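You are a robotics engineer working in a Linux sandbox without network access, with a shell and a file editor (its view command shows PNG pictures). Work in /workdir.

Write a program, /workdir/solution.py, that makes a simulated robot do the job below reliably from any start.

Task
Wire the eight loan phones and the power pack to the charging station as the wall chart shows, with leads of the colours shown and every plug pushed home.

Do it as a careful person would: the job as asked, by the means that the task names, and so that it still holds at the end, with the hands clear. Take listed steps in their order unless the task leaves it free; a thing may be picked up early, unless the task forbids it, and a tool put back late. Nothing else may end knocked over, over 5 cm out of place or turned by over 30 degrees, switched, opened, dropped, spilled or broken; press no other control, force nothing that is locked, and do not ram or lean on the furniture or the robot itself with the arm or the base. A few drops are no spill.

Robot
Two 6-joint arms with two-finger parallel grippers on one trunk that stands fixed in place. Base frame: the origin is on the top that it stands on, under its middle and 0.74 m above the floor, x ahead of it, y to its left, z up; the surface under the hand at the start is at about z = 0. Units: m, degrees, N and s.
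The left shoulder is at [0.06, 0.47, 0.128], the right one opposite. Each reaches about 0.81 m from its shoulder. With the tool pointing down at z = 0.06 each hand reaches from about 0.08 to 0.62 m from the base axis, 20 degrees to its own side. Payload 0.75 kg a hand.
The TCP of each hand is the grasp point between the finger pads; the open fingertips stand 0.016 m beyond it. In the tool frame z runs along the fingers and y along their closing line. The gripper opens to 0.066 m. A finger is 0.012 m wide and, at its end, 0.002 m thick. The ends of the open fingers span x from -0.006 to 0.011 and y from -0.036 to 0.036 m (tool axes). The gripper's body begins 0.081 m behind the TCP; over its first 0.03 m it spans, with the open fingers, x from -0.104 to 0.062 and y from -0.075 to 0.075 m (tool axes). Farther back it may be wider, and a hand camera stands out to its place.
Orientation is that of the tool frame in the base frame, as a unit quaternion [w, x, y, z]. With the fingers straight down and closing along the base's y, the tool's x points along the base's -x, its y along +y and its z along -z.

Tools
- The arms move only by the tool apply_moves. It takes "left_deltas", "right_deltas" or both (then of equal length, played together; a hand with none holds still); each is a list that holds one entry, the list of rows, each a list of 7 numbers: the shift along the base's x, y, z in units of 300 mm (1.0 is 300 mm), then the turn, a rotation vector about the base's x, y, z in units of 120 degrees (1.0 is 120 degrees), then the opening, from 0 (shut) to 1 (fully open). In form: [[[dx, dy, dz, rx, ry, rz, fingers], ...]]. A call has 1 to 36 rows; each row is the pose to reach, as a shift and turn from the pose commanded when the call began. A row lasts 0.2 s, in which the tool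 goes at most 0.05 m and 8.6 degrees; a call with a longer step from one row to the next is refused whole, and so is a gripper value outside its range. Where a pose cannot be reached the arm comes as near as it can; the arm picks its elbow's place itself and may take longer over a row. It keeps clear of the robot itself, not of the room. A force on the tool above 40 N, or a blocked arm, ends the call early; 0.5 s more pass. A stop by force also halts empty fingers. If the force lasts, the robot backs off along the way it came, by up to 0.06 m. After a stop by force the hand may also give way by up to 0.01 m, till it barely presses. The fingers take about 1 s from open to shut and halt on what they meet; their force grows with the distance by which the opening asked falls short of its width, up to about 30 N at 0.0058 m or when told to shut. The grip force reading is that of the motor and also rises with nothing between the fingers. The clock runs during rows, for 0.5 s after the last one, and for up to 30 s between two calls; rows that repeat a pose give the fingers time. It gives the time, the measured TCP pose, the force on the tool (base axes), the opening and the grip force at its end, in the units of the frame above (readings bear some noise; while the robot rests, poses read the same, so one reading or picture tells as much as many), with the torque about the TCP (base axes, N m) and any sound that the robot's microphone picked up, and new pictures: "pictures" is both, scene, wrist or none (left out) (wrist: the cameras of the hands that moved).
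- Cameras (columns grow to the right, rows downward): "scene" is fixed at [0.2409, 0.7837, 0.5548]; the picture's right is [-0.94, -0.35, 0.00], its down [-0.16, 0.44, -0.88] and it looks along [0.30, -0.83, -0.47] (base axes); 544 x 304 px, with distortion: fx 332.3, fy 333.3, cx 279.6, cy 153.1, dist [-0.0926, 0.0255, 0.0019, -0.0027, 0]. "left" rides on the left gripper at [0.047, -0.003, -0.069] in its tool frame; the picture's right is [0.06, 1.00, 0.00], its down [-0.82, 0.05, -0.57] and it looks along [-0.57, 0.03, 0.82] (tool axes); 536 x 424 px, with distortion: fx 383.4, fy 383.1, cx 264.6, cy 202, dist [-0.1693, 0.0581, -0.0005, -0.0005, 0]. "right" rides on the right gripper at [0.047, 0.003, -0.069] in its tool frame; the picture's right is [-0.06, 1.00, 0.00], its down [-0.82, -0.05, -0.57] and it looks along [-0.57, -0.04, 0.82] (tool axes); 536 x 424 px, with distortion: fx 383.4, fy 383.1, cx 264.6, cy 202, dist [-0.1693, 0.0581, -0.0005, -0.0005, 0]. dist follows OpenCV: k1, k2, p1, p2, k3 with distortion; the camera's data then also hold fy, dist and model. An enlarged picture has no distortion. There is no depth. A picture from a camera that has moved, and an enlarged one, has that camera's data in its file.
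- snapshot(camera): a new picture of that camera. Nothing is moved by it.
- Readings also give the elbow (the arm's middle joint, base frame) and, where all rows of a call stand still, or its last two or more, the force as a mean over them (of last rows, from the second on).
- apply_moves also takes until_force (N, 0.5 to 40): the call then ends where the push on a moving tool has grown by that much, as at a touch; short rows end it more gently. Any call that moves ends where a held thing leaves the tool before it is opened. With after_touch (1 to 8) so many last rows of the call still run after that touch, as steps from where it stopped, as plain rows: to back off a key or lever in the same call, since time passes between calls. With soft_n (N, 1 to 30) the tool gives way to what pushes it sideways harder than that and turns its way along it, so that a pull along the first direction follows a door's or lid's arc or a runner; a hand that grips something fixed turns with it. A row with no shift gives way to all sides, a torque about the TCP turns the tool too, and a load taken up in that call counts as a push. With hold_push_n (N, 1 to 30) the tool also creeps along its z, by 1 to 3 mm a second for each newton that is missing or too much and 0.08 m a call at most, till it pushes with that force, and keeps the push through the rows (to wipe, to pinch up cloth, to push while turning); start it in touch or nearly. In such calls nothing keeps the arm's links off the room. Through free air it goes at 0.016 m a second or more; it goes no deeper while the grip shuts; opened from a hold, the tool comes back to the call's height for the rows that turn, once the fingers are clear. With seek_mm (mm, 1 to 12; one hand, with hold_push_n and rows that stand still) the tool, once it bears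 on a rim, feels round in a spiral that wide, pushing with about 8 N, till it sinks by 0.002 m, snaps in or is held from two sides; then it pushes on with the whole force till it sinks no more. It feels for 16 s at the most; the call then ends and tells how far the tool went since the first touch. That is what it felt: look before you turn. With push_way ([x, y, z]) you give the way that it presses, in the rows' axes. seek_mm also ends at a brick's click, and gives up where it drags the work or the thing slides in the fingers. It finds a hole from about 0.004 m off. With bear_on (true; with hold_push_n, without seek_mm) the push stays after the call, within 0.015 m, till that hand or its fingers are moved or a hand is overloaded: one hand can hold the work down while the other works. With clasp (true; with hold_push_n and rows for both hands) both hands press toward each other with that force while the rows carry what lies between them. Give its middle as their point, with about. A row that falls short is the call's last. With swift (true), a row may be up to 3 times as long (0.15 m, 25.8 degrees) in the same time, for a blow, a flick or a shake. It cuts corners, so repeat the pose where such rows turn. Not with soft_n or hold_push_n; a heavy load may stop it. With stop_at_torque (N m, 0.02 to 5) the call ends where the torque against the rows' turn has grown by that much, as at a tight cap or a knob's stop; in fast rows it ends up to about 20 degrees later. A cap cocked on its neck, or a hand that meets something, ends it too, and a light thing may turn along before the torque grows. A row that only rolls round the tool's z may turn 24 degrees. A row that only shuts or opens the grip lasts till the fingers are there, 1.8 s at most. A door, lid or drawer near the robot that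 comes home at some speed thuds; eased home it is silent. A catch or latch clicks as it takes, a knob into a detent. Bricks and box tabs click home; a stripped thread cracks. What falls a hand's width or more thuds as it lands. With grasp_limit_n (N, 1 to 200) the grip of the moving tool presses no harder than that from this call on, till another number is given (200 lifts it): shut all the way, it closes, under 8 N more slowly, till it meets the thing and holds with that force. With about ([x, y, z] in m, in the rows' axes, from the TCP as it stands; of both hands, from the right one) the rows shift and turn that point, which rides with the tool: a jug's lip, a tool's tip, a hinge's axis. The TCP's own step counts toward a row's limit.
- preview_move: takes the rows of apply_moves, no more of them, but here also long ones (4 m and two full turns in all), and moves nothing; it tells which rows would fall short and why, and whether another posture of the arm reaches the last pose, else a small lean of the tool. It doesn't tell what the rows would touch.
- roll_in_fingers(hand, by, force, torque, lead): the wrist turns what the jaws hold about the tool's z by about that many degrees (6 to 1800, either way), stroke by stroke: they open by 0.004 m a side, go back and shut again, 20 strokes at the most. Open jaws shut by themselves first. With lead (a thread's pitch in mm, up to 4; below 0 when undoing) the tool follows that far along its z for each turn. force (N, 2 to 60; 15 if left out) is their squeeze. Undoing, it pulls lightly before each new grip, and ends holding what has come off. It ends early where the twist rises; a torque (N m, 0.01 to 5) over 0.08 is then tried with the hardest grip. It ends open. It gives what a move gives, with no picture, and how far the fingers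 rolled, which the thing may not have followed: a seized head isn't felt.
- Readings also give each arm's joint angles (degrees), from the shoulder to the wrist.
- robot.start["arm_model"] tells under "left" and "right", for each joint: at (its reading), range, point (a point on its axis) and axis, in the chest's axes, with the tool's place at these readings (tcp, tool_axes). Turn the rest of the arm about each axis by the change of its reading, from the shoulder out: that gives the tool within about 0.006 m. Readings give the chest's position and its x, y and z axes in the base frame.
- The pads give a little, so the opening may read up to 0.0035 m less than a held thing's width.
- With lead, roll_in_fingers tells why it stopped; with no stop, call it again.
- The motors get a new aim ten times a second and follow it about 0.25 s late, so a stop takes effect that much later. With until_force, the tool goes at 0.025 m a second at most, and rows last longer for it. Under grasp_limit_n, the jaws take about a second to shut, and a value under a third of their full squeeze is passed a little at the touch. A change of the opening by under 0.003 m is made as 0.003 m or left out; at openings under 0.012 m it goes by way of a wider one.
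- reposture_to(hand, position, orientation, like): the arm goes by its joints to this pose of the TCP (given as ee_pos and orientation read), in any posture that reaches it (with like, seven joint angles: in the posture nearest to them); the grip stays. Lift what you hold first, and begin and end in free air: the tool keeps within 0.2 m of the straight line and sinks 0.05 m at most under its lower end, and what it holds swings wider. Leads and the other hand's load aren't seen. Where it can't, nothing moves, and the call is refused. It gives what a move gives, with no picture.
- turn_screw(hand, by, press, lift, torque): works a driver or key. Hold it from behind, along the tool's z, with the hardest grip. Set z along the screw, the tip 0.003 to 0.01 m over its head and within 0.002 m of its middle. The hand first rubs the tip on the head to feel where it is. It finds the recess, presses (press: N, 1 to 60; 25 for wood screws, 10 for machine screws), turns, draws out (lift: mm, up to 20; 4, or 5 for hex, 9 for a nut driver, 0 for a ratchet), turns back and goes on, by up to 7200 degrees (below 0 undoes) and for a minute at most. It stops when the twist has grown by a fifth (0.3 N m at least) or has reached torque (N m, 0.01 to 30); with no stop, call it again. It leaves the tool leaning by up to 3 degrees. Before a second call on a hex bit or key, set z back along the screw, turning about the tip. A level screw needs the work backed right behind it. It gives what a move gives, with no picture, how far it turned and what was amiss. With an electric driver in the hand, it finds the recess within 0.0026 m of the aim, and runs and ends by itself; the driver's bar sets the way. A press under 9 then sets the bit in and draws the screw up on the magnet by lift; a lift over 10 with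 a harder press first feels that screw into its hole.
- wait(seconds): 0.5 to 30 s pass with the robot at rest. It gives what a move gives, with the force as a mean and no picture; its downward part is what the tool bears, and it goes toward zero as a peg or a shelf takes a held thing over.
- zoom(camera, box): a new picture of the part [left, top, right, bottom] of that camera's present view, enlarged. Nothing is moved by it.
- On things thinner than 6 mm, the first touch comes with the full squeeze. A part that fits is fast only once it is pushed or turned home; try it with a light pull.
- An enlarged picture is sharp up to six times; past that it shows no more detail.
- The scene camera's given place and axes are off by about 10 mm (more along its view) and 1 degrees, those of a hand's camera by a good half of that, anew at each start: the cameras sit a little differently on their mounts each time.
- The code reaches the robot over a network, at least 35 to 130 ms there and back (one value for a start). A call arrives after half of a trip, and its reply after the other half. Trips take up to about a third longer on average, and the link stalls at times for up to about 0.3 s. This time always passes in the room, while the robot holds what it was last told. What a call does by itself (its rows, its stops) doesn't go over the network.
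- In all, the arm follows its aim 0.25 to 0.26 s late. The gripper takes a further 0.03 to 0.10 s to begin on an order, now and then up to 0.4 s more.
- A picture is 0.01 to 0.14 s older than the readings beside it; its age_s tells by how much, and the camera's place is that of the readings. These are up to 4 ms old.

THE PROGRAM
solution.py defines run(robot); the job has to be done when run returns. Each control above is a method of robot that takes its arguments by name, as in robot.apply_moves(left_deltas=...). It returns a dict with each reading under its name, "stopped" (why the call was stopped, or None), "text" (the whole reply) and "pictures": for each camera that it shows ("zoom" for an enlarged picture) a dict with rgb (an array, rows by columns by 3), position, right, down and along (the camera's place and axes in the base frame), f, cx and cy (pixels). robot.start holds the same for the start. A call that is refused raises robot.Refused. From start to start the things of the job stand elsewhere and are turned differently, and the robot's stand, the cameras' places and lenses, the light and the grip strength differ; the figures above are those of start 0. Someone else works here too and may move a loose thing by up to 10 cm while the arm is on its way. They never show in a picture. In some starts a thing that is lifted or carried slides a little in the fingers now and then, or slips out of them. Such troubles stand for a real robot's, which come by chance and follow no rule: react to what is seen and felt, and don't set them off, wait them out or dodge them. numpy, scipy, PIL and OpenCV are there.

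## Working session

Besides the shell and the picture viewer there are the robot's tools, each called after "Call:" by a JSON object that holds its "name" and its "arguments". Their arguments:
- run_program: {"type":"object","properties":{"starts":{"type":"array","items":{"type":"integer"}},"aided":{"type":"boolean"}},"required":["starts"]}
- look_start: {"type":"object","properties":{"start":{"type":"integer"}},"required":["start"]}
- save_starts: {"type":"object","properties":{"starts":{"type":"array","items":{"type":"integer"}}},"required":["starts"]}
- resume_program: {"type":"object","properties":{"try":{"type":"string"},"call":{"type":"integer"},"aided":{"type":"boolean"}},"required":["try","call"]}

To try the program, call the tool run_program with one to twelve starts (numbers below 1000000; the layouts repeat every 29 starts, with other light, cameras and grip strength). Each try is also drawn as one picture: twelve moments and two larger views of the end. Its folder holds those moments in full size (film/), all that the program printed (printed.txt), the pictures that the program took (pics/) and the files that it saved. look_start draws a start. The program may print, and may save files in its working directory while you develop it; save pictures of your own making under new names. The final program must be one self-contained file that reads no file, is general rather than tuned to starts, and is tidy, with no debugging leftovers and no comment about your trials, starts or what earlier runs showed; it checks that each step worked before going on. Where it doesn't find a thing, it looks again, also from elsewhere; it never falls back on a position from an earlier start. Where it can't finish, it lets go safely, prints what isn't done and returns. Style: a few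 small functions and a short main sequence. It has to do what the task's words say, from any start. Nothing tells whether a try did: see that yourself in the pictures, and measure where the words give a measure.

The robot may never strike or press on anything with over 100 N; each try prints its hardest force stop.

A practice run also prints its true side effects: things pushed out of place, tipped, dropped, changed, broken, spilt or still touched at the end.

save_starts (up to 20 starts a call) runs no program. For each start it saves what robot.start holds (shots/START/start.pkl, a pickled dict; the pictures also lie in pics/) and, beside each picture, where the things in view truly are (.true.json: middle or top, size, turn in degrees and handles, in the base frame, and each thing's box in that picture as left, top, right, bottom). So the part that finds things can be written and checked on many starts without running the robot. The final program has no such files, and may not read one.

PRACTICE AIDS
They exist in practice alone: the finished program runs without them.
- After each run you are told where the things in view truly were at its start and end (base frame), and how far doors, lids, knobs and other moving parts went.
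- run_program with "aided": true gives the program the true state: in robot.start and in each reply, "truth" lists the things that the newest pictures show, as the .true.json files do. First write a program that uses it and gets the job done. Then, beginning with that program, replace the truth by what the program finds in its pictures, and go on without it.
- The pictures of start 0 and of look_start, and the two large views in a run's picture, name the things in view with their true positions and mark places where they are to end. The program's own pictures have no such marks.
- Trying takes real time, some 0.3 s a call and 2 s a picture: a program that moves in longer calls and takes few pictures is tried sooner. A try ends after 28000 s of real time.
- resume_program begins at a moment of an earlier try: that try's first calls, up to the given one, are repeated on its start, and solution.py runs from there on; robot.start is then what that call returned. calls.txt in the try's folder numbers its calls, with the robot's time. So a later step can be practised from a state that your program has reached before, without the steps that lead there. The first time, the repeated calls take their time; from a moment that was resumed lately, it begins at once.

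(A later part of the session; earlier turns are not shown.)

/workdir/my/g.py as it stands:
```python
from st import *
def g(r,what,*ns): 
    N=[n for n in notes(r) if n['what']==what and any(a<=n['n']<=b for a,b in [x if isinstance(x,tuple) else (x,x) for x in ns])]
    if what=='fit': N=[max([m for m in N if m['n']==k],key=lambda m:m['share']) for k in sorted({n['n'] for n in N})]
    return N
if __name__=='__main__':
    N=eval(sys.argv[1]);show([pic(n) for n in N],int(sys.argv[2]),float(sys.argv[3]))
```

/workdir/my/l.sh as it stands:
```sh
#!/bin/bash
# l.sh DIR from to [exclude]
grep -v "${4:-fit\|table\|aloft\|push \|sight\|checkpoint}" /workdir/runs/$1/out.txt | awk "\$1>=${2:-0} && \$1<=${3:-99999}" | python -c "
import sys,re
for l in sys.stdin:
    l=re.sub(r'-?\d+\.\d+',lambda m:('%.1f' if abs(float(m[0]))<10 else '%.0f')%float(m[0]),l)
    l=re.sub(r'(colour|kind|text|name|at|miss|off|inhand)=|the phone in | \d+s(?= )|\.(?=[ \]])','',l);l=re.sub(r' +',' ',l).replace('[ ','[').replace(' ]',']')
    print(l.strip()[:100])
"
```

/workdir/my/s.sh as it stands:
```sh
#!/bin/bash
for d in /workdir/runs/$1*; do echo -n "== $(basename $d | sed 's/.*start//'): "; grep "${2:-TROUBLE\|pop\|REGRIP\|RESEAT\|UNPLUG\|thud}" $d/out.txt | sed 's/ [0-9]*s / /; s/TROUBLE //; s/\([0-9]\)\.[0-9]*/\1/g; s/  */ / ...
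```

Call:
{"name": "run_program", "arguments": {"starts": [22,11,13,14,17,23,24,25,27,28,1,8]}}

```text
start 22: the program ran to its end; ended at 1247 s after 729 calls; force stops 1, the hardest at 40 N; side effects: none; picture: runs/037_start22/film.png
truly, at the start (base frame, m): white lead middle [0.117, 0.304, 0.002]; wide plug middle [0.205, 0.339, 0.004], turned -80.0 degrees; red lead middle [0.11, 0.189, 0.002]; wide plug middle [0.199, 0.221, 0.004], turned -82.0 degrees; white lead middle [0.068, 0.08, 0.003]; wide plug middle [0.162, 0.094, 0.004], turned -94.0 degrees; red lead middle [0.133, 0.049, 0.002]; wide plug middle [0.226, 0.07, 0.004], turned -90.0 degrees; red lead middle [0.129, -0.017, 0.002]; white lead middle [0.133, -0.102, 0.002]; wide plug middle [0.226, -0.082, 0.004], turned -90.0 degrees; white lead middle [0.111, -0.18, 0.002]; wide plug middle [0.203, -0.158, 0.004], turned -89.0 degrees; red lead middle [0.111, -0.249, 0.002]; wide plug middle [0.206, -0.237, 0.004], turned -95.0 degrees; black lead middle [0.056, -0.327, 0.002]
truly, at the end (base frame, m): white lead middle [0.206, 0.207, 0.022]; red lead middle [0.21, 0.005, 0.022]; white lead middle [0.208, 0.139, 0.022]; red lead middle [0.215, 0.046, 0.036]; red lead middle [0.212, 0.204, 0.038]; white lead middle [0.224, -0.136, 0.034]; wide plug middle [0.271, -0.217, 0.028], turned -88.0 degrees; narrow plug middle [0.317, -0.079, 0.067], turned -88.0 degrees; white lead middle [0.221, -0.201, 0.023]; narrow plug middle [0.321, -0.216, 0.068], turned -88.0 degrees; red lead middle [0.22, -0.136, 0.024]; black lead middle [0.056, -0.327, 0.002]; power pack middle [0.36, -0.38, 0.048], turned -88.0 degrees; loan phone middle [0.403, -0.213, 0.068], turned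 -88.0 degrees; loan phone middle [0.401, -0.145, 0.068], turned -88.0 degrees; loan phone middle [0.399, -0.077, 0.068], turned -88.0 degrees
too many troubles
real 2615 cpu 90

start 11: the program ran to its end; ended at 936 s after 542 calls; force stops 0; side effects: none; picture: runs/037_start11/film.png
truly, at the start (base frame, m): white lead middle [0.23, 0.376, 0.002]; wide plug middle [0.322, 0.349, 0.004], turned -119.0 degrees; narrow plug middle [0.302, 0.314, 0.004], turned -119.0 degrees; red lead middle [0.221, 0.242, 0.004]; wide plug middle [0.313, 0.273, 0.004], turned -82.0 degrees; narrow plug middle [0.313, 0.235, 0.004], turned -86.0 degrees; white lead middle [0.217, 0.19, 0.004]; wide plug middle [0.307, 0.196, 0.005], turned -101.0 degrees; narrow plug middle [0.309, 0.154, 0.004], turned -101.0 degrees; red lead middle [0.217, 0.103, 0.002]; wide plug middle [0.311, 0.118, 0.004], turned -94.0 degrees; narrow plug middle [0.308, 0.078, 0.004], turned -94.0 degrees; red lead middle [0.227, 0.016, 0.002]; wide plug middle [0.319, 0.044, 0.004], turned -86.0 degrees; narrow plug middle [0.321, 0.004, 0.004], turned -86.0 degrees; white lead middle [0.212, -0.064, 0.002]
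truly, at the end (base frame, m): white lead middle [0.33, 0.269, 0.023]; wide plug middle [0.385, 0.316, 0.028], turned -93.0 degrees; red lead middle [0.32, 0.066, 0.022]; wide plug middle [0.376, 0.112, 0.028], turned -93.0 degrees; narrow plug middle [0.423, 0.042, 0.067], turned -93.0 degrees; white lead middle [0.326, 0.202, 0.022]; wide plug middle [0.381, 0.248, 0.028], turned -92.0 degrees; narrow plug middle [0.428, 0.178, 0.067], turned -93.0 degrees; red lead middle [0.328, 0.108, 0.036]; wide plug middle [0.373, 0.045, 0.028], turned -93.0 degrees; narrow plug middle [0.426, 0.11, 0.067], turned -93.0 degrees; red lead middle [0.337, 0.265, 0.038]; wide plug middle [0.379, 0.18, 0.028], turned -93.0 degrees; narrow plug middle [0.435, 0.313, 0.067], turned -92.0 degrees; white lead middle [0.321, -0.075, 0.038]; wide plug middle [0.363, -0.16, 0.028], turned -93.0 degrees
All leads are wired and their plugs are home.
real 2125 cpu 70

start 13: the program ran to its end; ended at 920 s after 517 calls; force stops 2, the hardest at 40 N; side effects: none; picture: runs/037_start13/film.png
truly, at the start (base frame, m): white lead middle [0.295, 0.368, 0.002]; wide plug middle [0.39, 0.375, 0.004], turned -98.0 degrees; narrow plug middle [0.384, 0.336, 0.004], turned -98.0 degrees; red lead middle [0.3, 0.243, 0.002]; wide plug middle [0.388, 0.28, 0.004], turned -79.0 degrees; narrow plug middle [0.395, 0.241, 0.004], turned -79.0 degrees; white lead middle [0.253, 0.147, 0.002]; wide plug middle [0.328, 0.205, 0.004], turned -64.0 degrees; narrow plug middle [0.345, 0.169, 0.004], turned -64.0 degrees; red lead middle [0.296, 0.092, 0.002]; wide plug middle [0.388, 0.117, 0.004], turned -87.0 degrees; narrow plug middle [0.39, 0.077, 0.004], turned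 -87.0 degrees; red lead middle [0.319, 0.011, 0.002]; wide plug middle [0.406, 0.041, 0.004], turned -78.0 degrees; narrow plug middle [0.415, 0.002, 0.004], turned -78.0 degrees; white lead middle [0.234, -0.032, 0.002]
truly, at the end (base frame, m): white lead middle [0.389, 0.255, 0.023]; wide plug middle [0.439, 0.306, 0.028], turned -89.0 degrees; narrow plug middle [0.492, 0.238, 0.067], turned -89.0 degrees; red lead middle [0.393, 0.05, 0.022]; wide plug middle [0.444, 0.102, 0.028], turned -89.0 degrees; narrow plug middle [0.495, 0.035, 0.067], turned -89.0 degrees; white lead middle [0.391, 0.186, 0.022]; wide plug middle [0.442, 0.237, 0.028], turned -89.0 degrees; narrow plug middle [0.493, 0.17, 0.067], turned -89.0 degrees; red lead middle [0.396, 0.094, 0.036]; wide plug middle [0.445, 0.034, 0.028], turned -89.0 degrees; narrow plug middle [0.494, 0.102, 0.067], turned -89.0 degrees; red lead middle [0.394, 0.25, 0.038]; wide plug middle [0.443, 0.17, 0.028], turned -89.0 degrees; narrow plug middle [0.49, 0.306, 0.067], turned -88.0 degrees; white lead middle [0.396, -0.151, 0.023]
All leads are wired and their plugs are home.
real 2081 cpu 71

start 14: the program ran to its end; ended at 1322 s after 810 calls; force stops 3, the hardest at 40 N; side effects: cs white lead is still touched; cs red lead is still touched; picture: runs/037_start14/film.png
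truly, at the start (base frame, m): white lead middle [0.265, 0.375, 0.002]; wide plug middle [0.359, 0.38, 0.004], turned -100.0 degrees; narrow plug middle [0.353, 0.34, 0.004], turned -100.0 degrees; red lead middle [0.246, 0.244, 0.003]; wide plug middle [0.338, 0.277, 0.004], turned -78.0 degrees; narrow plug middle [0.335, 0.247, 0.004], turned -73.0 degrees; white lead middle [0.239, 0.197, 0.003]; wide plug middle [0.333, 0.195, 0.004], turned -102.0 degrees; narrow plug middle [0.327, 0.162, 0.004], turned -100.0 degrees; red lead middle [0.276, 0.097, 0.002]; wide plug middle [0.368, 0.124, 0.004], turned -86.0 degrees; narrow plug middle [0.37, 0.084, 0.004], turned -86.0 degrees; red lead middle [0.276, 0.012, 0.002]; wide plug middle [0.364, 0.048, 0.004], turned -80.0 degrees; narrow plug middle [0.371, 0.009, 0.004], turned -80.0 degrees; white lead middle [0.256, -0.056, 0.002]
truly, at the end (base frame, m): white lead middle [0.358, 0.259, 0.021]; wide plug middle [0.407, 0.312, 0.028], turned -88.0 degrees; narrow plug middle [0.459, 0.247, 0.067], turned -94.0 degrees; red lead middle [0.198, -0.174, 0.069]; white lead middle [0.239, -0.165, 0.024]; wide plug middle [0.291, -0.102, 0.008], turned -89.0 degrees; red lead middle [0.38, 0.079, 0.03]; wide plug middle [0.388, 0.013, 0.005], turned 166.0 degrees; narrow plug middle [0.465, 0.044, 0.067], turned -93.0 degrees; red lead middle [0.382, 0.245, 0.043]; narrow plug middle [0.456, 0.314, 0.067], turned -88.0 degrees; white lead middle [0.157, 0.011, 0.002]; wide plug middle [0.22, -0.088, 0.006], turned -97.0 degrees; narrow plug middle [0.217, -0.134, 0.004], turned -98.0 degrees; red lead middle [0.361, 0.077, 0.072]; wide plug middle [0.416, 0.04, 0.028], turned -88.0 degrees
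too many troubles
real 2828 cpu 121

start 17: the program ran to its end; ended at 1022 s after 597 calls; force stops 3, the hardest at 40 N; side effects: none; picture: runs/037_start17/film.png
truly, at the start (base frame, m): white lead middle [0.185, 0.298, 0.002]; narrow plug middle [0.271, 0.259, 0.004], turned -102.0 degrees; red lead middle [0.106, 0.18, 0.002]; wide plug middle [0.198, 0.207, 0.004], turned -86.0 degrees; narrow plug middle [0.2, 0.168, 0.004], turned -86.0 degrees; white lead middle [0.203, 0.136, 0.002]; wide plug middle [0.296, 0.158, 0.004], turned -89.0 degrees; narrow plug middle [0.295, 0.118, 0.004], turned -90.0 degrees; red lead middle [0.163, 0.049, 0.002]; wide plug middle [0.255, 0.072, 0.004], turned -88.0 degrees; narrow plug middle [0.256, 0.032, 0.004], turned -88.0 degrees; red lead middle [0.195, -0.031, 0.002]; wide plug middle [0.286, -0.002, 0.004], turned -84.0 degrees; narrow plug middle [0.29, -0.042, 0.004], turned -84.0 degrees; white lead middle [0.183, -0.102, 0.002]; wide plug middle [0.276, -0.082, 0.004], turned -90.0 degrees
truly, at the end (base frame, m): white lead middle [0.274, 0.211, 0.023]; wide plug middle [0.327, 0.259, 0.028], turned -92.0 degrees; red lead middle [0.272, 0.007, 0.023]; wide plug middle [0.325, 0.055, 0.028], turned -91.0 degrees; white lead middle [0.274, 0.142, 0.022]; wide plug middle [0.327, 0.191, 0.028], turned -91.0 degrees; narrow plug middle [0.376, 0.123, 0.067], turned -91.0 degrees; red lead middle [0.277, 0.048, 0.037]; wide plug middle [0.325, -0.013, 0.028], turned -91.0 degrees; narrow plug middle [0.376, 0.055, 0.067], turned -91.0 degrees; red lead middle [0.281, 0.207, 0.038]; wide plug middle [0.326, 0.123, 0.028], turned -91.0 degrees; white lead middle [0.278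, -0.134, 0.038]; wide plug middle [0.322, -0.217, 0.028], turned -91.0 degrees; white lead middle [0.272, -0.198, 0.023]; narrow plug middle [0.372, -0.217, 0.067], turned -91.0 degrees
All leads are wired and their plugs are home.
real 2265 cpu 71

start 23: the program ran to its end; ended at 1646 s after 1057 calls; force stops 8, the hardest at 49 N; side effects: none; picture: runs/037_start23/film.png
truly, at the start (base frame, m): white lead middle [0.235, 0.346, 0.002]; wide plug middle [0.33, 0.347, 0.004], turned -102.0 degrees; narrow plug middle [0.322, 0.308, 0.004], turned -102.0 degrees; red lead middle [0.243, 0.214, 0.002]; wide plug middle [0.338, 0.222, 0.004], turned -97.0 degrees; narrow plug middle [0.333, 0.183, 0.004], turned -97.0 degrees; white lead middle [0.264, 0.113, 0.002]; wide plug middle [0.355, 0.141, 0.004], turned -85.0 degrees; narrow plug middle [0.358, 0.101, 0.004], turned -85.0 degrees; red lead middle [0.233, 0.049, 0.002]; wide plug middle [0.326, 0.07, 0.004], turned -90.0 degrees; narrow plug middle [0.326, 0.03, 0.004], turned -90.0 degrees; red lead middle [0.194, -0.025, 0.002]; wide plug middle [0.286, -0.002, 0.004], turned -88.0 degrees; narrow plug middle [0.287, -0.042, 0.004], turned -88.0 degrees; white lead middle [0.231, -0.103, 0.002]
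truly, at the end (base frame, m): white lead middle [0.33, 0.209, 0.023]; wide plug middle [0.383, 0.259, 0.028], turned -90.0 degrees; narrow plug middle [0.433, 0.192, 0.067], turned -90.0 degrees; red lead middle [0.332, 0.004, 0.022]; wide plug middle [0.384, 0.055, 0.028], turned -90.0 degrees; narrow plug middle [0.434, -0.012, 0.067], turned -90.0 degrees; white lead middle [0.332, 0.141, 0.022]; wide plug middle [0.383, 0.191, 0.028], turned -89.0 degrees; narrow plug middle [0.434, 0.124, 0.067], turned -90.0 degrees; red lead middle [0.337, 0.048, 0.035]; wide plug middle [0.384, -0.013, 0.028], turned -90.0 degrees; narrow plug middle [0.434, 0.056, 0.067], turned -90.0 degrees; red lead middle [0.337, 0.206, 0.039]; wide plug middle [0.384, 0.123, 0.028], turned -90.0 degrees; narrow plug middle [0.433, 0.259, 0.067], turned -89.0 degrees; white lead middle [0.334, -0.2, 0.022]
Not wired: DC IN to the power pack.
real 3477 cpu 138

start 24: the program ran to its end; ended at 1020 s after 570 calls; force stops 0; side effects: none; picture: runs/037_start24/film.png
truly, at the start (base frame, m): white lead middle [0.174, 0.319, 0.002]; wide plug middle [0.268, 0.333, 0.004], turned -94.0 degrees; narrow plug middle [0.265, 0.293, 0.004], turned -94.0 degrees; red lead middle [0.233, 0.251, 0.002]; wide plug middle [0.326, 0.272, 0.004], turned -90.0 degrees; narrow plug middle [0.326, 0.232, 0.004], turned -90.0 degrees; white lead middle [0.194, 0.167, 0.002]; wide plug middle [0.285, 0.197, 0.004], turned -84.0 degrees; narrow plug middle [0.288, 0.157, 0.004], turned -84.0 degrees; red lead middle [0.201, 0.078, 0.002]; wide plug middle [0.288, 0.118, 0.004], turned -78.0 degrees; narrow plug middle [0.296, 0.079, 0.004], turned -78.0 degrees;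 red lead middle [0.233, 0.023, 0.002]; wide plug middle [0.326, 0.044, 0.004], turned -90.0 degrees; narrow plug middle [0.326, 0.004, 0.004], turned -90.0 degrees; white lead middle [0.233, -0.053, 0.002]
truly, at the end (base frame, m): white lead middle [0.328, 0.273, 0.023]; wide plug middle [0.384, 0.319, 0.028], turned -93.0 degrees; red lead middle [0.318, 0.07, 0.022]; white lead middle [0.325, 0.204, 0.022]; wide plug middle [0.379, 0.251, 0.028], turned -92.0 degrees; red lead middle [0.325, 0.111, 0.036]; red lead middle [0.335, 0.269, 0.038]; white lead middle [0.31, -0.134, 0.024]; white lead middle [0.319, -0.072, 0.037]; wide plug middle [0.36, -0.156, 0.028], turned -93.0 degrees; red lead middle [0.315, -0.071, 0.024]; wide plug middle [0.366, -0.021, 0.028], turned -93.0 degrees; black lead middle [0.276, -0.269, 0.015]; round plug middle [0.356, -0.214, 0.028], turned -93.0 degrees; round plug middle [0.374, -0.321, 0.029], turned -92.0 degrees; power pack middle [0.471, -0.324, 0.048], turned -92.0 degrees
All leads are wired and their plugs are home.
real 2280 cpu 73

start 25: the program ran to its end; ended at 1053 s after 595 calls; force stops 0; side effects: cs blue tipped; cs blue is still touched; picture: runs/037_start25/film.png
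truly, at the start (base frame, m): white lead middle [0.261, 0.277, 0.002]; wide plug middle [0.356, 0.286, 0.004], turned -97.0 degrees; narrow plug middle [0.35, 0.246, 0.004], turned -97.0 degrees; red lead middle [0.306, 0.189, 0.002]; wide plug middle [0.401, 0.191, 0.004], turned -101.0 degrees; narrow plug middle [0.393, 0.152, 0.004], turned -101.0 degrees; white lead middle [0.304, 0.079, 0.002]; wide plug middle [0.393, 0.114, 0.004], turned -81.0 degrees; narrow plug middle [0.399, 0.075, 0.004], turned -81.0 degrees; red lead middle [0.287, 0.007, 0.002]; wide plug middle [0.381, 0.024, 0.004], turned -92.0 degrees; narrow plug middle [0.379, -0.016, 0.004], turned -92.0 degrees; red lead middle [0.262, -0.058, 0.003]; wide plug middle [0.358, -0.052, 0.004], turned -94.0 degrees; narrow plug middle [0.351, -0.068, 0.004], turned -83.0 degrees; white lead middle [0.263, -0.11, 0.003]
truly, at the end (base frame, m): white lead middle [0.384, 0.162, 0.019]; wide plug middle [0.43, 0.213, 0.028], turned -88.0 degrees; narrow plug middle [0.482, 0.147, 0.067], turned -88.0 degrees; red lead middle [0.088, 0.062, 0.003]; wide plug middle [0.184, 0.073, 0.005], turned -97.0 degrees; narrow plug middle [0.175, 0.021, 0.004], turned -102.0 degrees; white lead middle [0.315, 0.057, 0.022]; wide plug middle [0.256, 0.091, 0.009], turned -20.0 degrees; narrow plug middle [0.301, 0.012, 0.007], turned 153.0 degrees; red lead middle [0.138, -0.08, 0.005]; wide plug middle [0.211, -0.041, 0.007], turned -89.0 degrees; narrow plug middle [0.233, -0.055, 0.004], turned -56.0 degrees; red lead middle [0.129, -0.221, 0.003]; wide plug middle [0.207, -0.166, 0.004], turned -67.0 degrees; narrow plug middle [0.224, -0.21, 0.004], turned -73.0 degrees; white lead middle [0.293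, -0.071, 0.002]
too many troubles
real 2053 cpu 151

start 27: the program ran to its end; ended at 1076 s after 636 calls; force stops 1, the hardest at 40 N; side effects: none; picture: runs/037_start27/film.png
truly, at the start (base frame, m): white lead middle [0.252, 0.353, 0.002]; wide plug middle [0.347, 0.356, 0.004], turned -101.0 degrees; narrow plug middle [0.339, 0.316, 0.004], turned -101.0 degrees; red lead middle [0.178, 0.187, 0.002]; wide plug middle [0.27, 0.211, 0.004], turned -88.0 degrees; white lead middle [0.231, 0.141, 0.002]; wide plug middle [0.327, 0.147, 0.004], turned -106.0 degrees; narrow plug middle [0.316, 0.108, 0.004], turned -106.0 degrees; red lead middle [0.22, 0.065, 0.002]; wide plug middle [0.316, 0.068, 0.004], turned -101.0 degrees; narrow plug middle [0.308, 0.029, 0.004], turned -101.0 degrees; red lead middle [0.21, -0.038, 0.002]; wide plug middle [0.3, -0.008, 0.004], turned -84.0 degrees; narrow plug middle [0.304, -0.048, 0.004], turned -84.0 degrees; white lead middle [0.229, -0.11, 0.002]; wide plug middle [0.319, -0.081, 0.004], turned -85.0 degrees
truly, at the end (base frame, m): white lead middle [0.327, 0.207, 0.023]; wide plug middle [0.379, 0.257, 0.028], turned -89.0 degrees; red lead middle [0.33, 0.004, 0.022]; white lead middle [0.339, 0.132, 0.02]; wide plug middle [0.38, 0.189, 0.028], turned -89.0 degrees; red lead middle [0.335, 0.047, 0.035]; red lead middle [0.333, 0.204, 0.038]; white lead middle [0.339, -0.137, 0.038]; wide plug middle [0.385, -0.218, 0.028], turned -91.0 degrees; white lead middle [0.334, -0.2, 0.023]; wide plug middle [0.385, -0.151, 0.028], turned -89.0 degrees; red lead middle [0.332, -0.134, 0.023]; black lead middle [0.311, -0.337, 0.011]; round plug middle [0.386, -0.277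, 0.027], turned -89.0 degrees; round plug middle [0.413, -0.381, 0.027], turned -91.0 degrees; power pack middle [0.511, -0.384, 0.048], turned -92.0 degrees
All leads are wired and their plugs are home.
real 2453 cpu 80

start 28: the program ran to its end; ended at 965 s after 552 calls; force stops 6, the hardest at 40 N; side effects: none; picture: runs/037_start28/film.png
truly, at the start (base frame, m): white lead middle [0.289, 0.333, 0.002]; wide plug middle [0.376, 0.293, 0.004], turned -127.0 degrees; narrow plug middle [0.351, 0.261, 0.004], turned -127.0 degrees; red lead middle [0.283, 0.201, 0.002]; wide plug middle [0.376, 0.222, 0.004], turned -90.0 degrees; narrow plug middle [0.376, 0.182, 0.004], turned -90.0 degrees; white lead middle [0.284, 0.129, 0.002]; wide plug middle [0.378, 0.142, 0.004], turned -95.0 degrees; narrow plug middle [0.374, 0.103, 0.004], turned -95.0 degrees; red lead middle [0.262, 0.055, 0.002]; wide plug middle [0.356, 0.066, 0.004], turned -96.0 degrees; narrow plug middle [0.352, 0.026, 0.004], turned -96.0 degrees; red lead middle [0.27, -0.034, 0.002]; wide plug middle [0.362, -0.01, 0.004], turned -88.0 degrees; narrow plug middle [0.363, -0.05, 0.004], turned -88.0 degrees; white lead middle [0.277, -0.096, 0.002]
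truly, at the end (base frame, m): white lead middle [0.371, 0.205, 0.022]; wide plug middle [0.422, 0.255, 0.028], turned -91.0 degrees; narrow plug middle [0.475, 0.189, 0.067], turned -90.0 degrees; red lead middle [0.379, 0.001, 0.023]; wide plug middle [0.43, 0.051, 0.028], turned -88.0 degrees; narrow plug middle [0.482, -0.016, 0.067], turned -89.0 degrees; white lead middle [0.374, 0.136, 0.023]; wide plug middle [0.425, 0.187, 0.028], turned -88.0 degrees; narrow plug middle [0.478, 0.12, 0.067], turned -88.0 degrees; red lead middle [0.382, 0.043, 0.036]; wide plug middle [0.431, -0.017, 0.028], turned -90.0 degrees; narrow plug middle [0.48, 0.053, 0.067], turned -88.0 degrees; red lead middle [0.378, 0.201, 0.039]; wide plug middle [0.427, 0.119, 0.028], turned -90.0 degrees; narrow plug middle [0.473, 0.256, 0.067], turned -87.0 degrees; white lead middle [0.386, -0.205, 0.022]
All leads are wired and their plugs are home.
real 2134 cpu 73

start 1: the program ran to its end; ended at 1549 s after 982 calls; force stops 5, the hardest at 40 N; side effects: none; picture: runs/037_start1/film.png
truly, at the start (base frame, m): white lead middle [0.169, 0.268, 0.002]; wide plug middle [0.263, 0.28, 0.004], turned -96.0 degrees; narrow plug middle [0.259, 0.24, 0.004], turned -96.0 degrees; red lead middle [0.261, 0.214, 0.002]; wide plug middle [0.334, 0.277, 0.004], turned -84.0 degrees; narrow plug middle [0.337, 0.238, 0.004], turned -84.0 degrees; white lead middle [0.211, 0.125, 0.002]; wide plug middle [0.303, 0.15, 0.004], turned -88.0 degrees; narrow plug middle [0.304, 0.11, 0.004], turned -88.0 degrees; red lead middle [0.229, 0.057, 0.002]; wide plug middle [0.324, 0.066, 0.004], turned -97.0 degrees; narrow plug middle [0.319, 0.026, 0.004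], turned -97.0 degrees; red lead middle [0.25, -0.033, 0.002]; wide plug middle [0.343, -0.012, 0.004], turned -90.0 degrees; narrow plug middle [0.343, -0.052, 0.004], turned -90.0 degrees; white lead middle [0.243, -0.109, 0.002]
truly, at the end (base frame, m): white lead middle [0.32, 0.209, 0.023]; wide plug middle [0.37, 0.262, 0.028], turned -88.0 degrees; red lead middle [0.351, -0.025, 0.026]; wide plug middle [0.381, 0.058, 0.028], turned -87.0 degrees; narrow plug middle [0.434, -0.007, 0.067], turned -87.0 degrees; white lead middle [0.325, 0.14, 0.022]; wide plug middle [0.374, 0.193, 0.028], turned -87.0 degrees; red lead middle [0.334, 0.048, 0.036]; wide plug middle [0.384, -0.01, 0.028], turned -87.0 degrees; narrow plug middle [0.431, 0.06, 0.067], turned -87.0 degrees; red lead middle [0.327, 0.206, 0.039]; wide plug middle [0.377, 0.126, 0.028], turned -87.0 degrees; narrow plug middle [0.42, 0.263, 0.067], turned -86.0 degrees; white lead middle [0.343, -0.199, 0.023]; wide plug middle [0.391, -0.147, 0.028], turned -87.0 degrees; narrow plug middle [0.445, -0.212, 0.067], turned -88.0 degrees
All leads are wired and their plugs are home.
real 3325 cpu 123

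start 8: the program ran to its end; ended at 884 s after 544 calls; force stops 1, the hardest at 53 N; side effects: cs yellow tipped; cs white lead b is still touched; cs white lead is still touched; picture: runs/037_start8/film.png
truly, at the start (base frame, m): white lead middle [0.188, 0.223, 0.002]; wide plug middle [0.251, 0.294, 0.004], turned -54.0 degrees; narrow plug middle [0.274, 0.262, 0.004], turned -54.0 degrees; red lead middle [0.258, 0.186, 0.004]; wide plug middle [0.344, 0.226, 0.004], turned -76.0 degrees; narrow plug middle [0.354, 0.187, 0.004], turned -80.0 degrees; white lead middle [0.261, 0.149, 0.002]; wide plug middle [0.36, 0.144, 0.004], turned -102.0 degrees; narrow plug middle [0.338, 0.106, 0.004], turned -100.0 degrees; red lead middle [0.248, 0.045, 0.002]; wide plug middle [0.34, 0.069, 0.004], turned -87.0 degrees; narrow plug middle [0.342, 0.029, 0.004], turned -87.0 degrees; red lead middle [0.239, -0.021, 0.002]; wide plug middle [0.331, -0.002, 0.004], turned -89.0 degrees; narrow plug middle [0.332, -0.037, 0.004], turned -92.0 degrees; white lead middle [0.206, -0.021, 0.005]
truly, at the end (base frame, m): white lead middle [0.415, 0.253, 0.065]; wide plug middle [0.333, 0.266, 0.01], turned -62.0 degrees; narrow plug middle [0.419, 0.226, 0.061], turned 24.0 degrees; red lead middle [0.022, 0.233, 0.003]; wide plug middle [0.116, 0.245, 0.006], turned -98.0 degrees; narrow plug middle [0.111, 0.199, 0.004], turned -98.0 degrees; white lead middle [0.326, 0.213, 0.026]; wide plug middle [0.396, 0.264, 0.028], turned -89.0 degrees; narrow plug middle [0.425, 0.197, 0.065], turned -89.0 degrees; red lead middle [0.047, 0.155, 0.003]; wide plug middle [0.133, 0.165, 0.006], turned -103.0 degrees; narrow plug middle [0.143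, 0.13, 0.004], turned -95.0 degrees; red lead middle [0.239, -0.021, 0.002]; wide plug middle [0.331, -0.002, 0.004], turned -89.0 degrees; narrow plug middle [0.332, -0.037, 0.004], turned -92.0 degrees; white lead middle [0.206, -0.021, 0.005]
too many troubles
real 2367 cpu 124
```

```bash
cd /workdir/my; bash s.sh 037 "" 40 30; grep -c leant ../runs/037*/out.txt | grep -v ":0"
```

```text
== 1: 471 UNPLUG DC IN;477 pop;546 REGRIP;581 UNPLUG DC IN;587 pop;654 REGRIP;694 UNPLUG DC IN;700 pop;767 REGRIP;802 UNPLUG DC IN;808 pop;899 shifted;
== 11: 
== 13: 
== 14: 289 REGRIP;292 thud, thud | stopped in row 8 (left ;292 cut;328 shifted;360 REGRIP;375 no red;409 cut;442 REGRIP;504 pop;505 pop, pop;523 UNPLUG port 6;529 pop;595 UNPLUG port 2;600 the fingers missed the plug;625 UNPLUG port 2;630 the fingers missed the plug;655 UNPLUG port 2;660 the fingers missed the plug;685 UNPLUG port 2;690 the fingers missed the plug;715 UNPLUG port 2;720 the fingers missed the plug;745 UNPLUG port 2;750 the fingers missed the plug;775 UNPLUG port 2;780 the fingers missed the plug;805 UNPLUG port 2;810 the fingers missed the plug;
== 17: 460 cut;487 cut;514 relay;
== 22: 70 REGRIP;139 REGRIP;408 REGRIP;455 a plug is out of both arms' reach;476 a plug is out of both arms' reach;496 a plug is out of both arms' reach;516 a plug is out of both arms' reach;536 a plug is out of both arms' reach;556 a plug is out of both arms' reach;593 port 8 does not show;624 REGRIP;684 a place is out of both cameras' sigh;688 a place is out of both cameras' sigh;710 a place is out of both cameras' sigh;714 a place is out of both cameras' sigh;729 a place is out of both cameras' sigh;
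== 23: 86 no black;466 cut;492 REGRIP;527 UNPLUG DC IN;533 pop;538 cut;622 UNPLUG DC IN;628 pop;696 cut;721 REGRIP;756 UNPLUG DC IN;762 pop;849 UNPLUG DC IN;855 pop;923 cut;948 REGRIP;965 REGRIP;999 UNPLUG DC IN;1005 pop;
== 24: 87 REGRIP;487 relay;
== 25: 223 UNPLUG port 3;231 pop;233 pop;275 no black;300 no black;326 no white;350 no white;386 shifted;415 no white;438 no white;461 no white;486 no white;509 no black;536 REGRIP;569 no black;595 the fingers missed the plug;
== 27: 111 shifted;172 REGRIP;377 bay 4 does not show;
== 28: 
== 8: 165 UNPLUG port 2;171 pop;174 pop;175 cut;177 pop;238 no white;265 no white;290 no white;315 no white;355 no white;382 no white;387 thud;405 no black;431 no black;478 relay;511 bay 2 does not show;544 bay 2 does not show;
```

```bash
cd /workdir/my; python g.py "g('037_start1','table',(464,471))+g('037_start1','table',(578,581))[-1:]+g('037_start23','table',(520,527))+g('037_start23','table',(618,622))[-1:]+g('037_start8','table',(158,165))+g('037_start25','table',(217,223))[:1]" 4 .6
```

```text
(no output)
```

View /workdir/my/m.png

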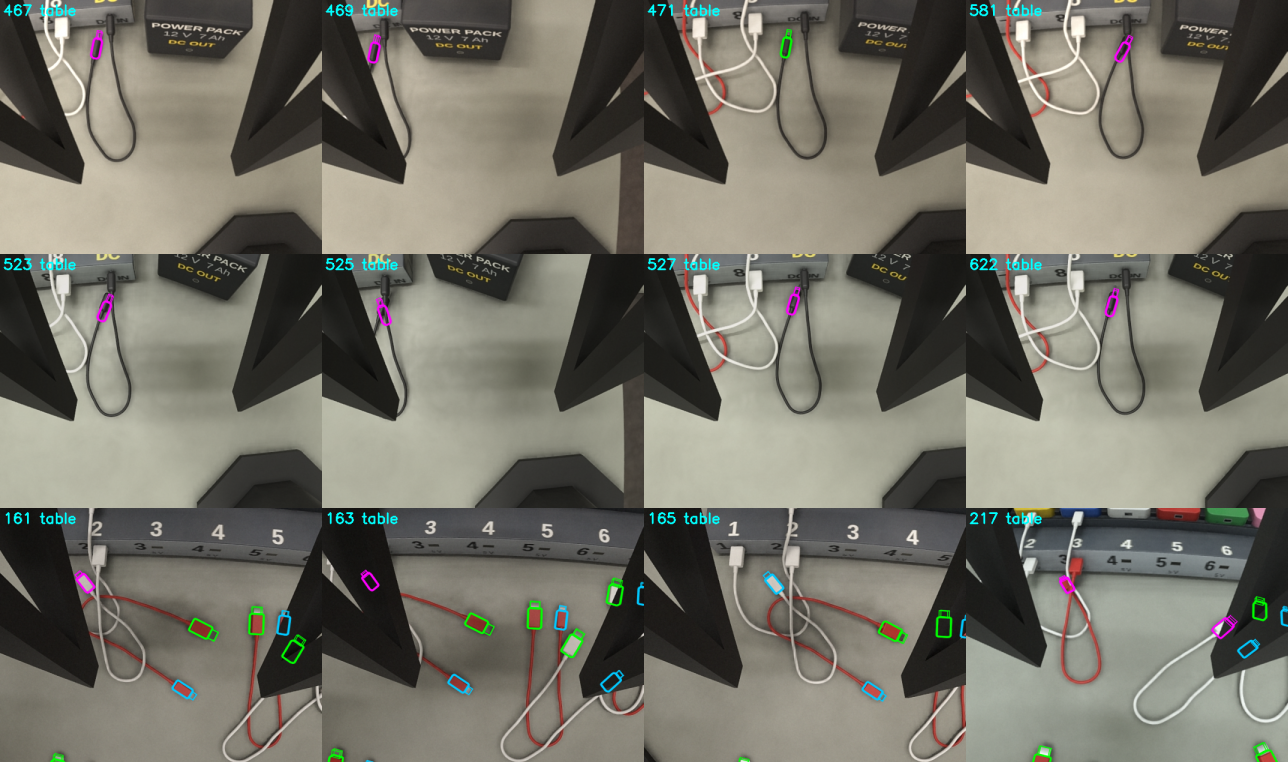

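```bash
cd /workdir/my; X="fit\|table\|push \|sight\|checkpoint\|first\|down\|peck\|check\|pull"; bash l.sh 037_start1 400 700 "$X"; python g.py "g('037_start1','table',(440,452))[-1:]+g('037_start1','table',(478,490))[:1]+g('037_start1','table',(536,566))+g('037_start23','table',(455,508))[-8:]" 5 .5
```

```text
409 lies [-180 -242 4.0 0.7 7.2 -10.0] pitch=22 arm=right crowding=12
411 grasp width=15 [3.7 0 -0.8] lean=25
414 aloft tilt=0.0 yaw=0.0
420 reply heard: snap
420 SEATED port 8
426 landed [8.0 -22 3.6 0 0 -30] crowding=5.5
428 lies [-63 -307 4.4 0.6 1.3 -33] pitch=22 arm=right crowding=5.5
430 grasp width=12 [3.4 0 0.6] lean=24
436 reply heard: snap | stopped in row 3 (right hand): the force on the tool passed its limit at 40 
436 SEATED bay 6
446 lies [-179 -148 13 -1.4 21 17] pitch=22 arm=right crowding=41
448 grasp width=9.6 [3.2 0 -0.5] lean=25
451 aloft tilt=0.0 yaw=0.0
458 reply stopped in row 4 (right hand): the force on the tool passed its limit at 40 N (the reading
459 reply stopped in row 5 (right hand): the force on the tool passed its limit at 40 N (the reading
460 reply stopped in row 3 (right hand): the force on the tool passed its limit at 40 N (the reading
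461 reply heard: snap | stopped in row 3 (right hand): the force on the tool passed its limit at 40 
461 SEATED DC IN
471 UNPLUG DC IN
476 grasp width=9.6 [3.1 0 -0.6] lean=22
477 reply heard: pop
478 PARK black barrel [-200 -255 5.0 0 0 4.6] cost=151 awkward=0
480 aloft tilt=0.0 yaw=0.0
543 lies [-199 -255 4.7 -0.6 7.7 17] pitch=11 arm=right crowding=15
546 grasp width=9.6 [3.5 0 -1.0] lean=14
546 REGRIP
546 PARK black barrel [-90 -270 5.0 0 0 4.6] cost=49 awkward=0
549 aloft tilt=0.0 yaw=0.0
561 lies [-94 -270 5.4 -0.7 8.4 17] pitch=22 arm=right crowding=1.2
563 grasp width=9.6 [2.6 0 -1.1] lean=25
565 aloft tilt=0.0 yaw=0.0
571 reply heard: snap
571 SEATED DC IN
581 UNPLUG DC IN
586 grasp width=9.6 [3.3 0 -1.0] lean=22
587 reply heard: pop
588 PARK black barrel [-200 -270 5.0 0 0 4.6] cost=150 awkward=0
590 aloft tilt=0.0 yaw=0.0
652 lies [-198 -271 4.9 -0.8 7.9 17] pitch=0.0 arm=right crowding=50
654 grasp width=9.6 [2.1 0 -0.6] lean=2.7
654 REGRIP
654 PARK black barrel [-90 -270 5.0 0 0 4.6] cost=58 awkward=0
657 aloft tilt=0.0 yaw=0.0
669 lies [-94 -271 5.2 -0.6 9.3 17] pitch=22 arm=right crowding=40
671 grasp width=9.6 [3.3 0 -0.3] lean=25
673 aloft tilt=0.0 yaw=0.0
684 reply heard: snap
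684 SEATED DC IN
694 UNPLUG DC IN
699 grasp width=9.6 [2.2 0 0.1] lean=22
700 reply heard: pop
```

View /workdir/my/m.png

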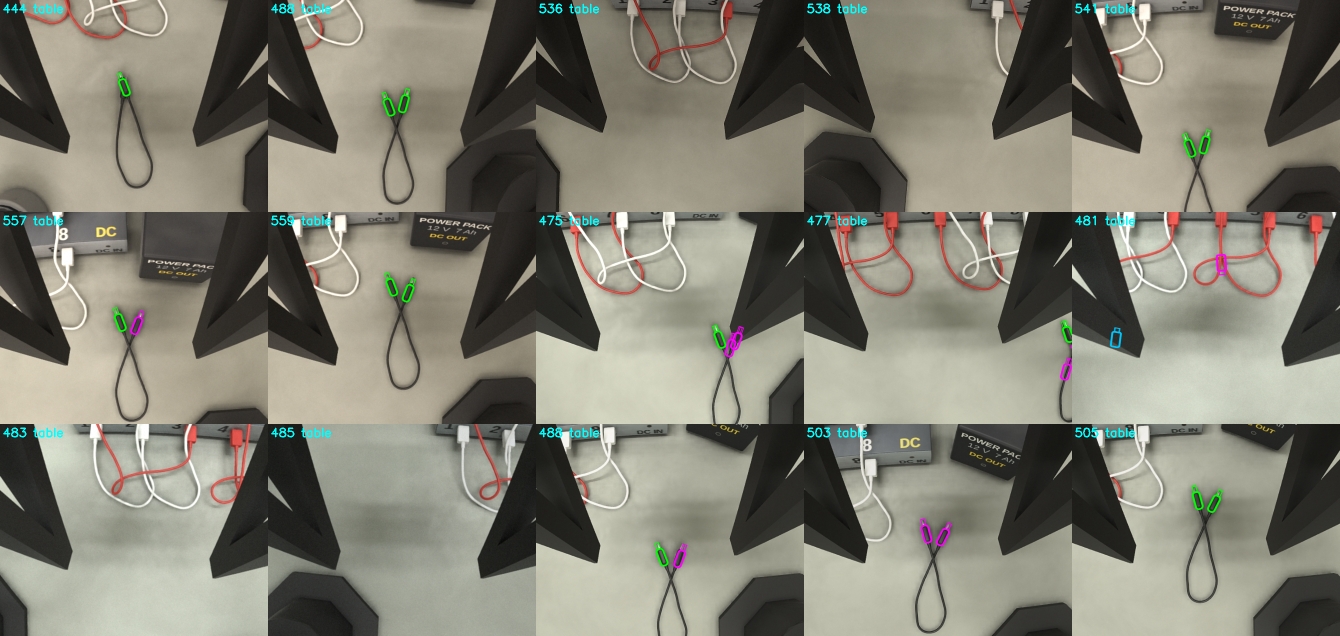

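```bash
cd /workdir/my; X="fit\|table\|push \|sight\|checkpoint\|first\|down\|peck\|check\|pull\|aloft\|snap"; bash l.sh 037_start25 50 245 "$X"; echo; bash l.sh 037_start8 50 180 "$X"; python g.py "g('037_start25','table',(150,260))[:10]+g('037_start8','table',(65,160))[-10:]" 5 .5
```

```text
54 lies [-40 176 4.3 -0.1 1.1 7.4] pitch=22 arm=left crowding=0.7
56 grasp width=15 [2.5 0 0.2] lean=23
56 PARK white wide [-180 210 4.4 0 0 4.6] cost=385 awkward=0
69 lies [-29 248 4.1 0.1 0.5 -13] pitch=22 arm=left crowding=32
71 grasp width=15 [2.1 0 0.6] lean=22
71 PARK red wide [-250 135 4.4 0 0 4.6] cost=651 awkward=0
88 lies [-71 345 4.6 0.1 1.1 -9.0] pitch=22 arm=left crowding=14
90 grasp width=15 [1.2 0 0.3] lean=23
99 SEATED port 1
105 landed [10.0 -20 3.6 0 0 -30] crowding=5.7
107 lies [-61 172 3.6 0.5 1.3 -32] pitch=22 arm=left crowding=5.7
109 grasp width=11 [2.4 0 0.0] lean=23
114 SEATED bay 2
122 lies [-54 84 3.9 0.1 0.6 -3.9] pitch=22 arm=left crowding=22
124 grasp width=15 [1.8 0 1.0] lean=22
124 PARK red wide [-180 315 4.4 0 0 4.6] cost=398 awkward=0
137 lies [-179 212 4.3 0.4 6.5 -5.9] pitch=22 arm=left crowding=24
139 grasp width=15 [3.2 0 -0.9] lean=25
148 SEATED port 2
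154 landed [12 -22 3.6 0 0 -30] crowding=0.4
156 lies [-60 104 3.8 0.5 1.4 -30] pitch=22 arm=left crowding=0.4
158 grasp width=11 [2.9 0 -0.1] lean=23
163 SEATED bay 3
172 lies [-87 -5.3 3.1 -0.2 2.8 4.7] pitch=22 arm=right crowding=140
174 grasp width=2.4 [-13 0 -0.5] lean=25
174 PARK red narrow [-221 -140 3.6 0 0 4.6] cost=414 awkward=0
190 lies [-181 316 4.1 0.5 5.3 -9.6] pitch=22 arm=left crowding=11
192 grasp width=15 [2.5 0 0.4] lean=25
211 SEATED port 3
223 UNPLUG port 3
228 grasp width=15 [1.9 0 -0.1] lean=22
231 reply heard: pop
231 PARK red wide [-180 225 4.4 0 0 4.6] cost=246 awkward=0
233 reply heard: pop

54 lies [-38 150 4.5 0.1 0.9 -13] pitch=22 arm=left crowding=1.5
56 grasp width=15 [2.7 0 -0.6] lean=23
56 PARK white wide [-225 150 4.4 0 0 4.6] cost=637 awkward=0
71 lies [-52 237 4.0 -0.1 0.6 4.8] pitch=22 arm=left crowding=18
73 grasp width=15 [2.7 0 0.5] lean=22
73 PARK red wide [-280 255 4.4 0 0 4.6] cost=855 awkward=0
88 lies [-148 312 4.3 -0.4 1.0 35] pitch=22 arm=left crowding=0.1
90 grasp width=15 [3.7 0 0.1] lean=23
103 SEATED port 1
109 landed [7.3 -29 3.6 0 0 -36] crowding=6.9
111 lies [-65 166 3.5 0.2 1.4 -34] pitch=22 arm=left crowding=6.9
113 grasp width=11 [2.8 0 -0.5] lean=23
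118 SEATED bay 2
126 lies [-59 78 3.8 -0.1 0.7 1.6] pitch=22 arm=left crowding=15
128 grasp width=15 [1.8 0 0.1] lean=23
128 PARK red wide [-180 120 4.4 0 0 4.6] cost=855 awkward=0
143 lies [-225 153 3.6 0.6 10.0 -6.6] pitch=22 arm=left crowding=68
145 grasp width=15 [3.8 0 -1.1] lean=25
155 SEATED port 2
165 UNPLUG port 2
170 grasp width=15 [3.0 0 -1.6] lean=22
171 reply heard: pop
172 PARK white wide [-180 195 4.4 0 0 4.6] cost=388 awkward=0
174 reply heard: pop
175 reply stopped in row 8 (left hand): the force on the tool passed its limit at 53 N (the readings
175 TROUBLE a move was cut short
177 reply heard: pop
```

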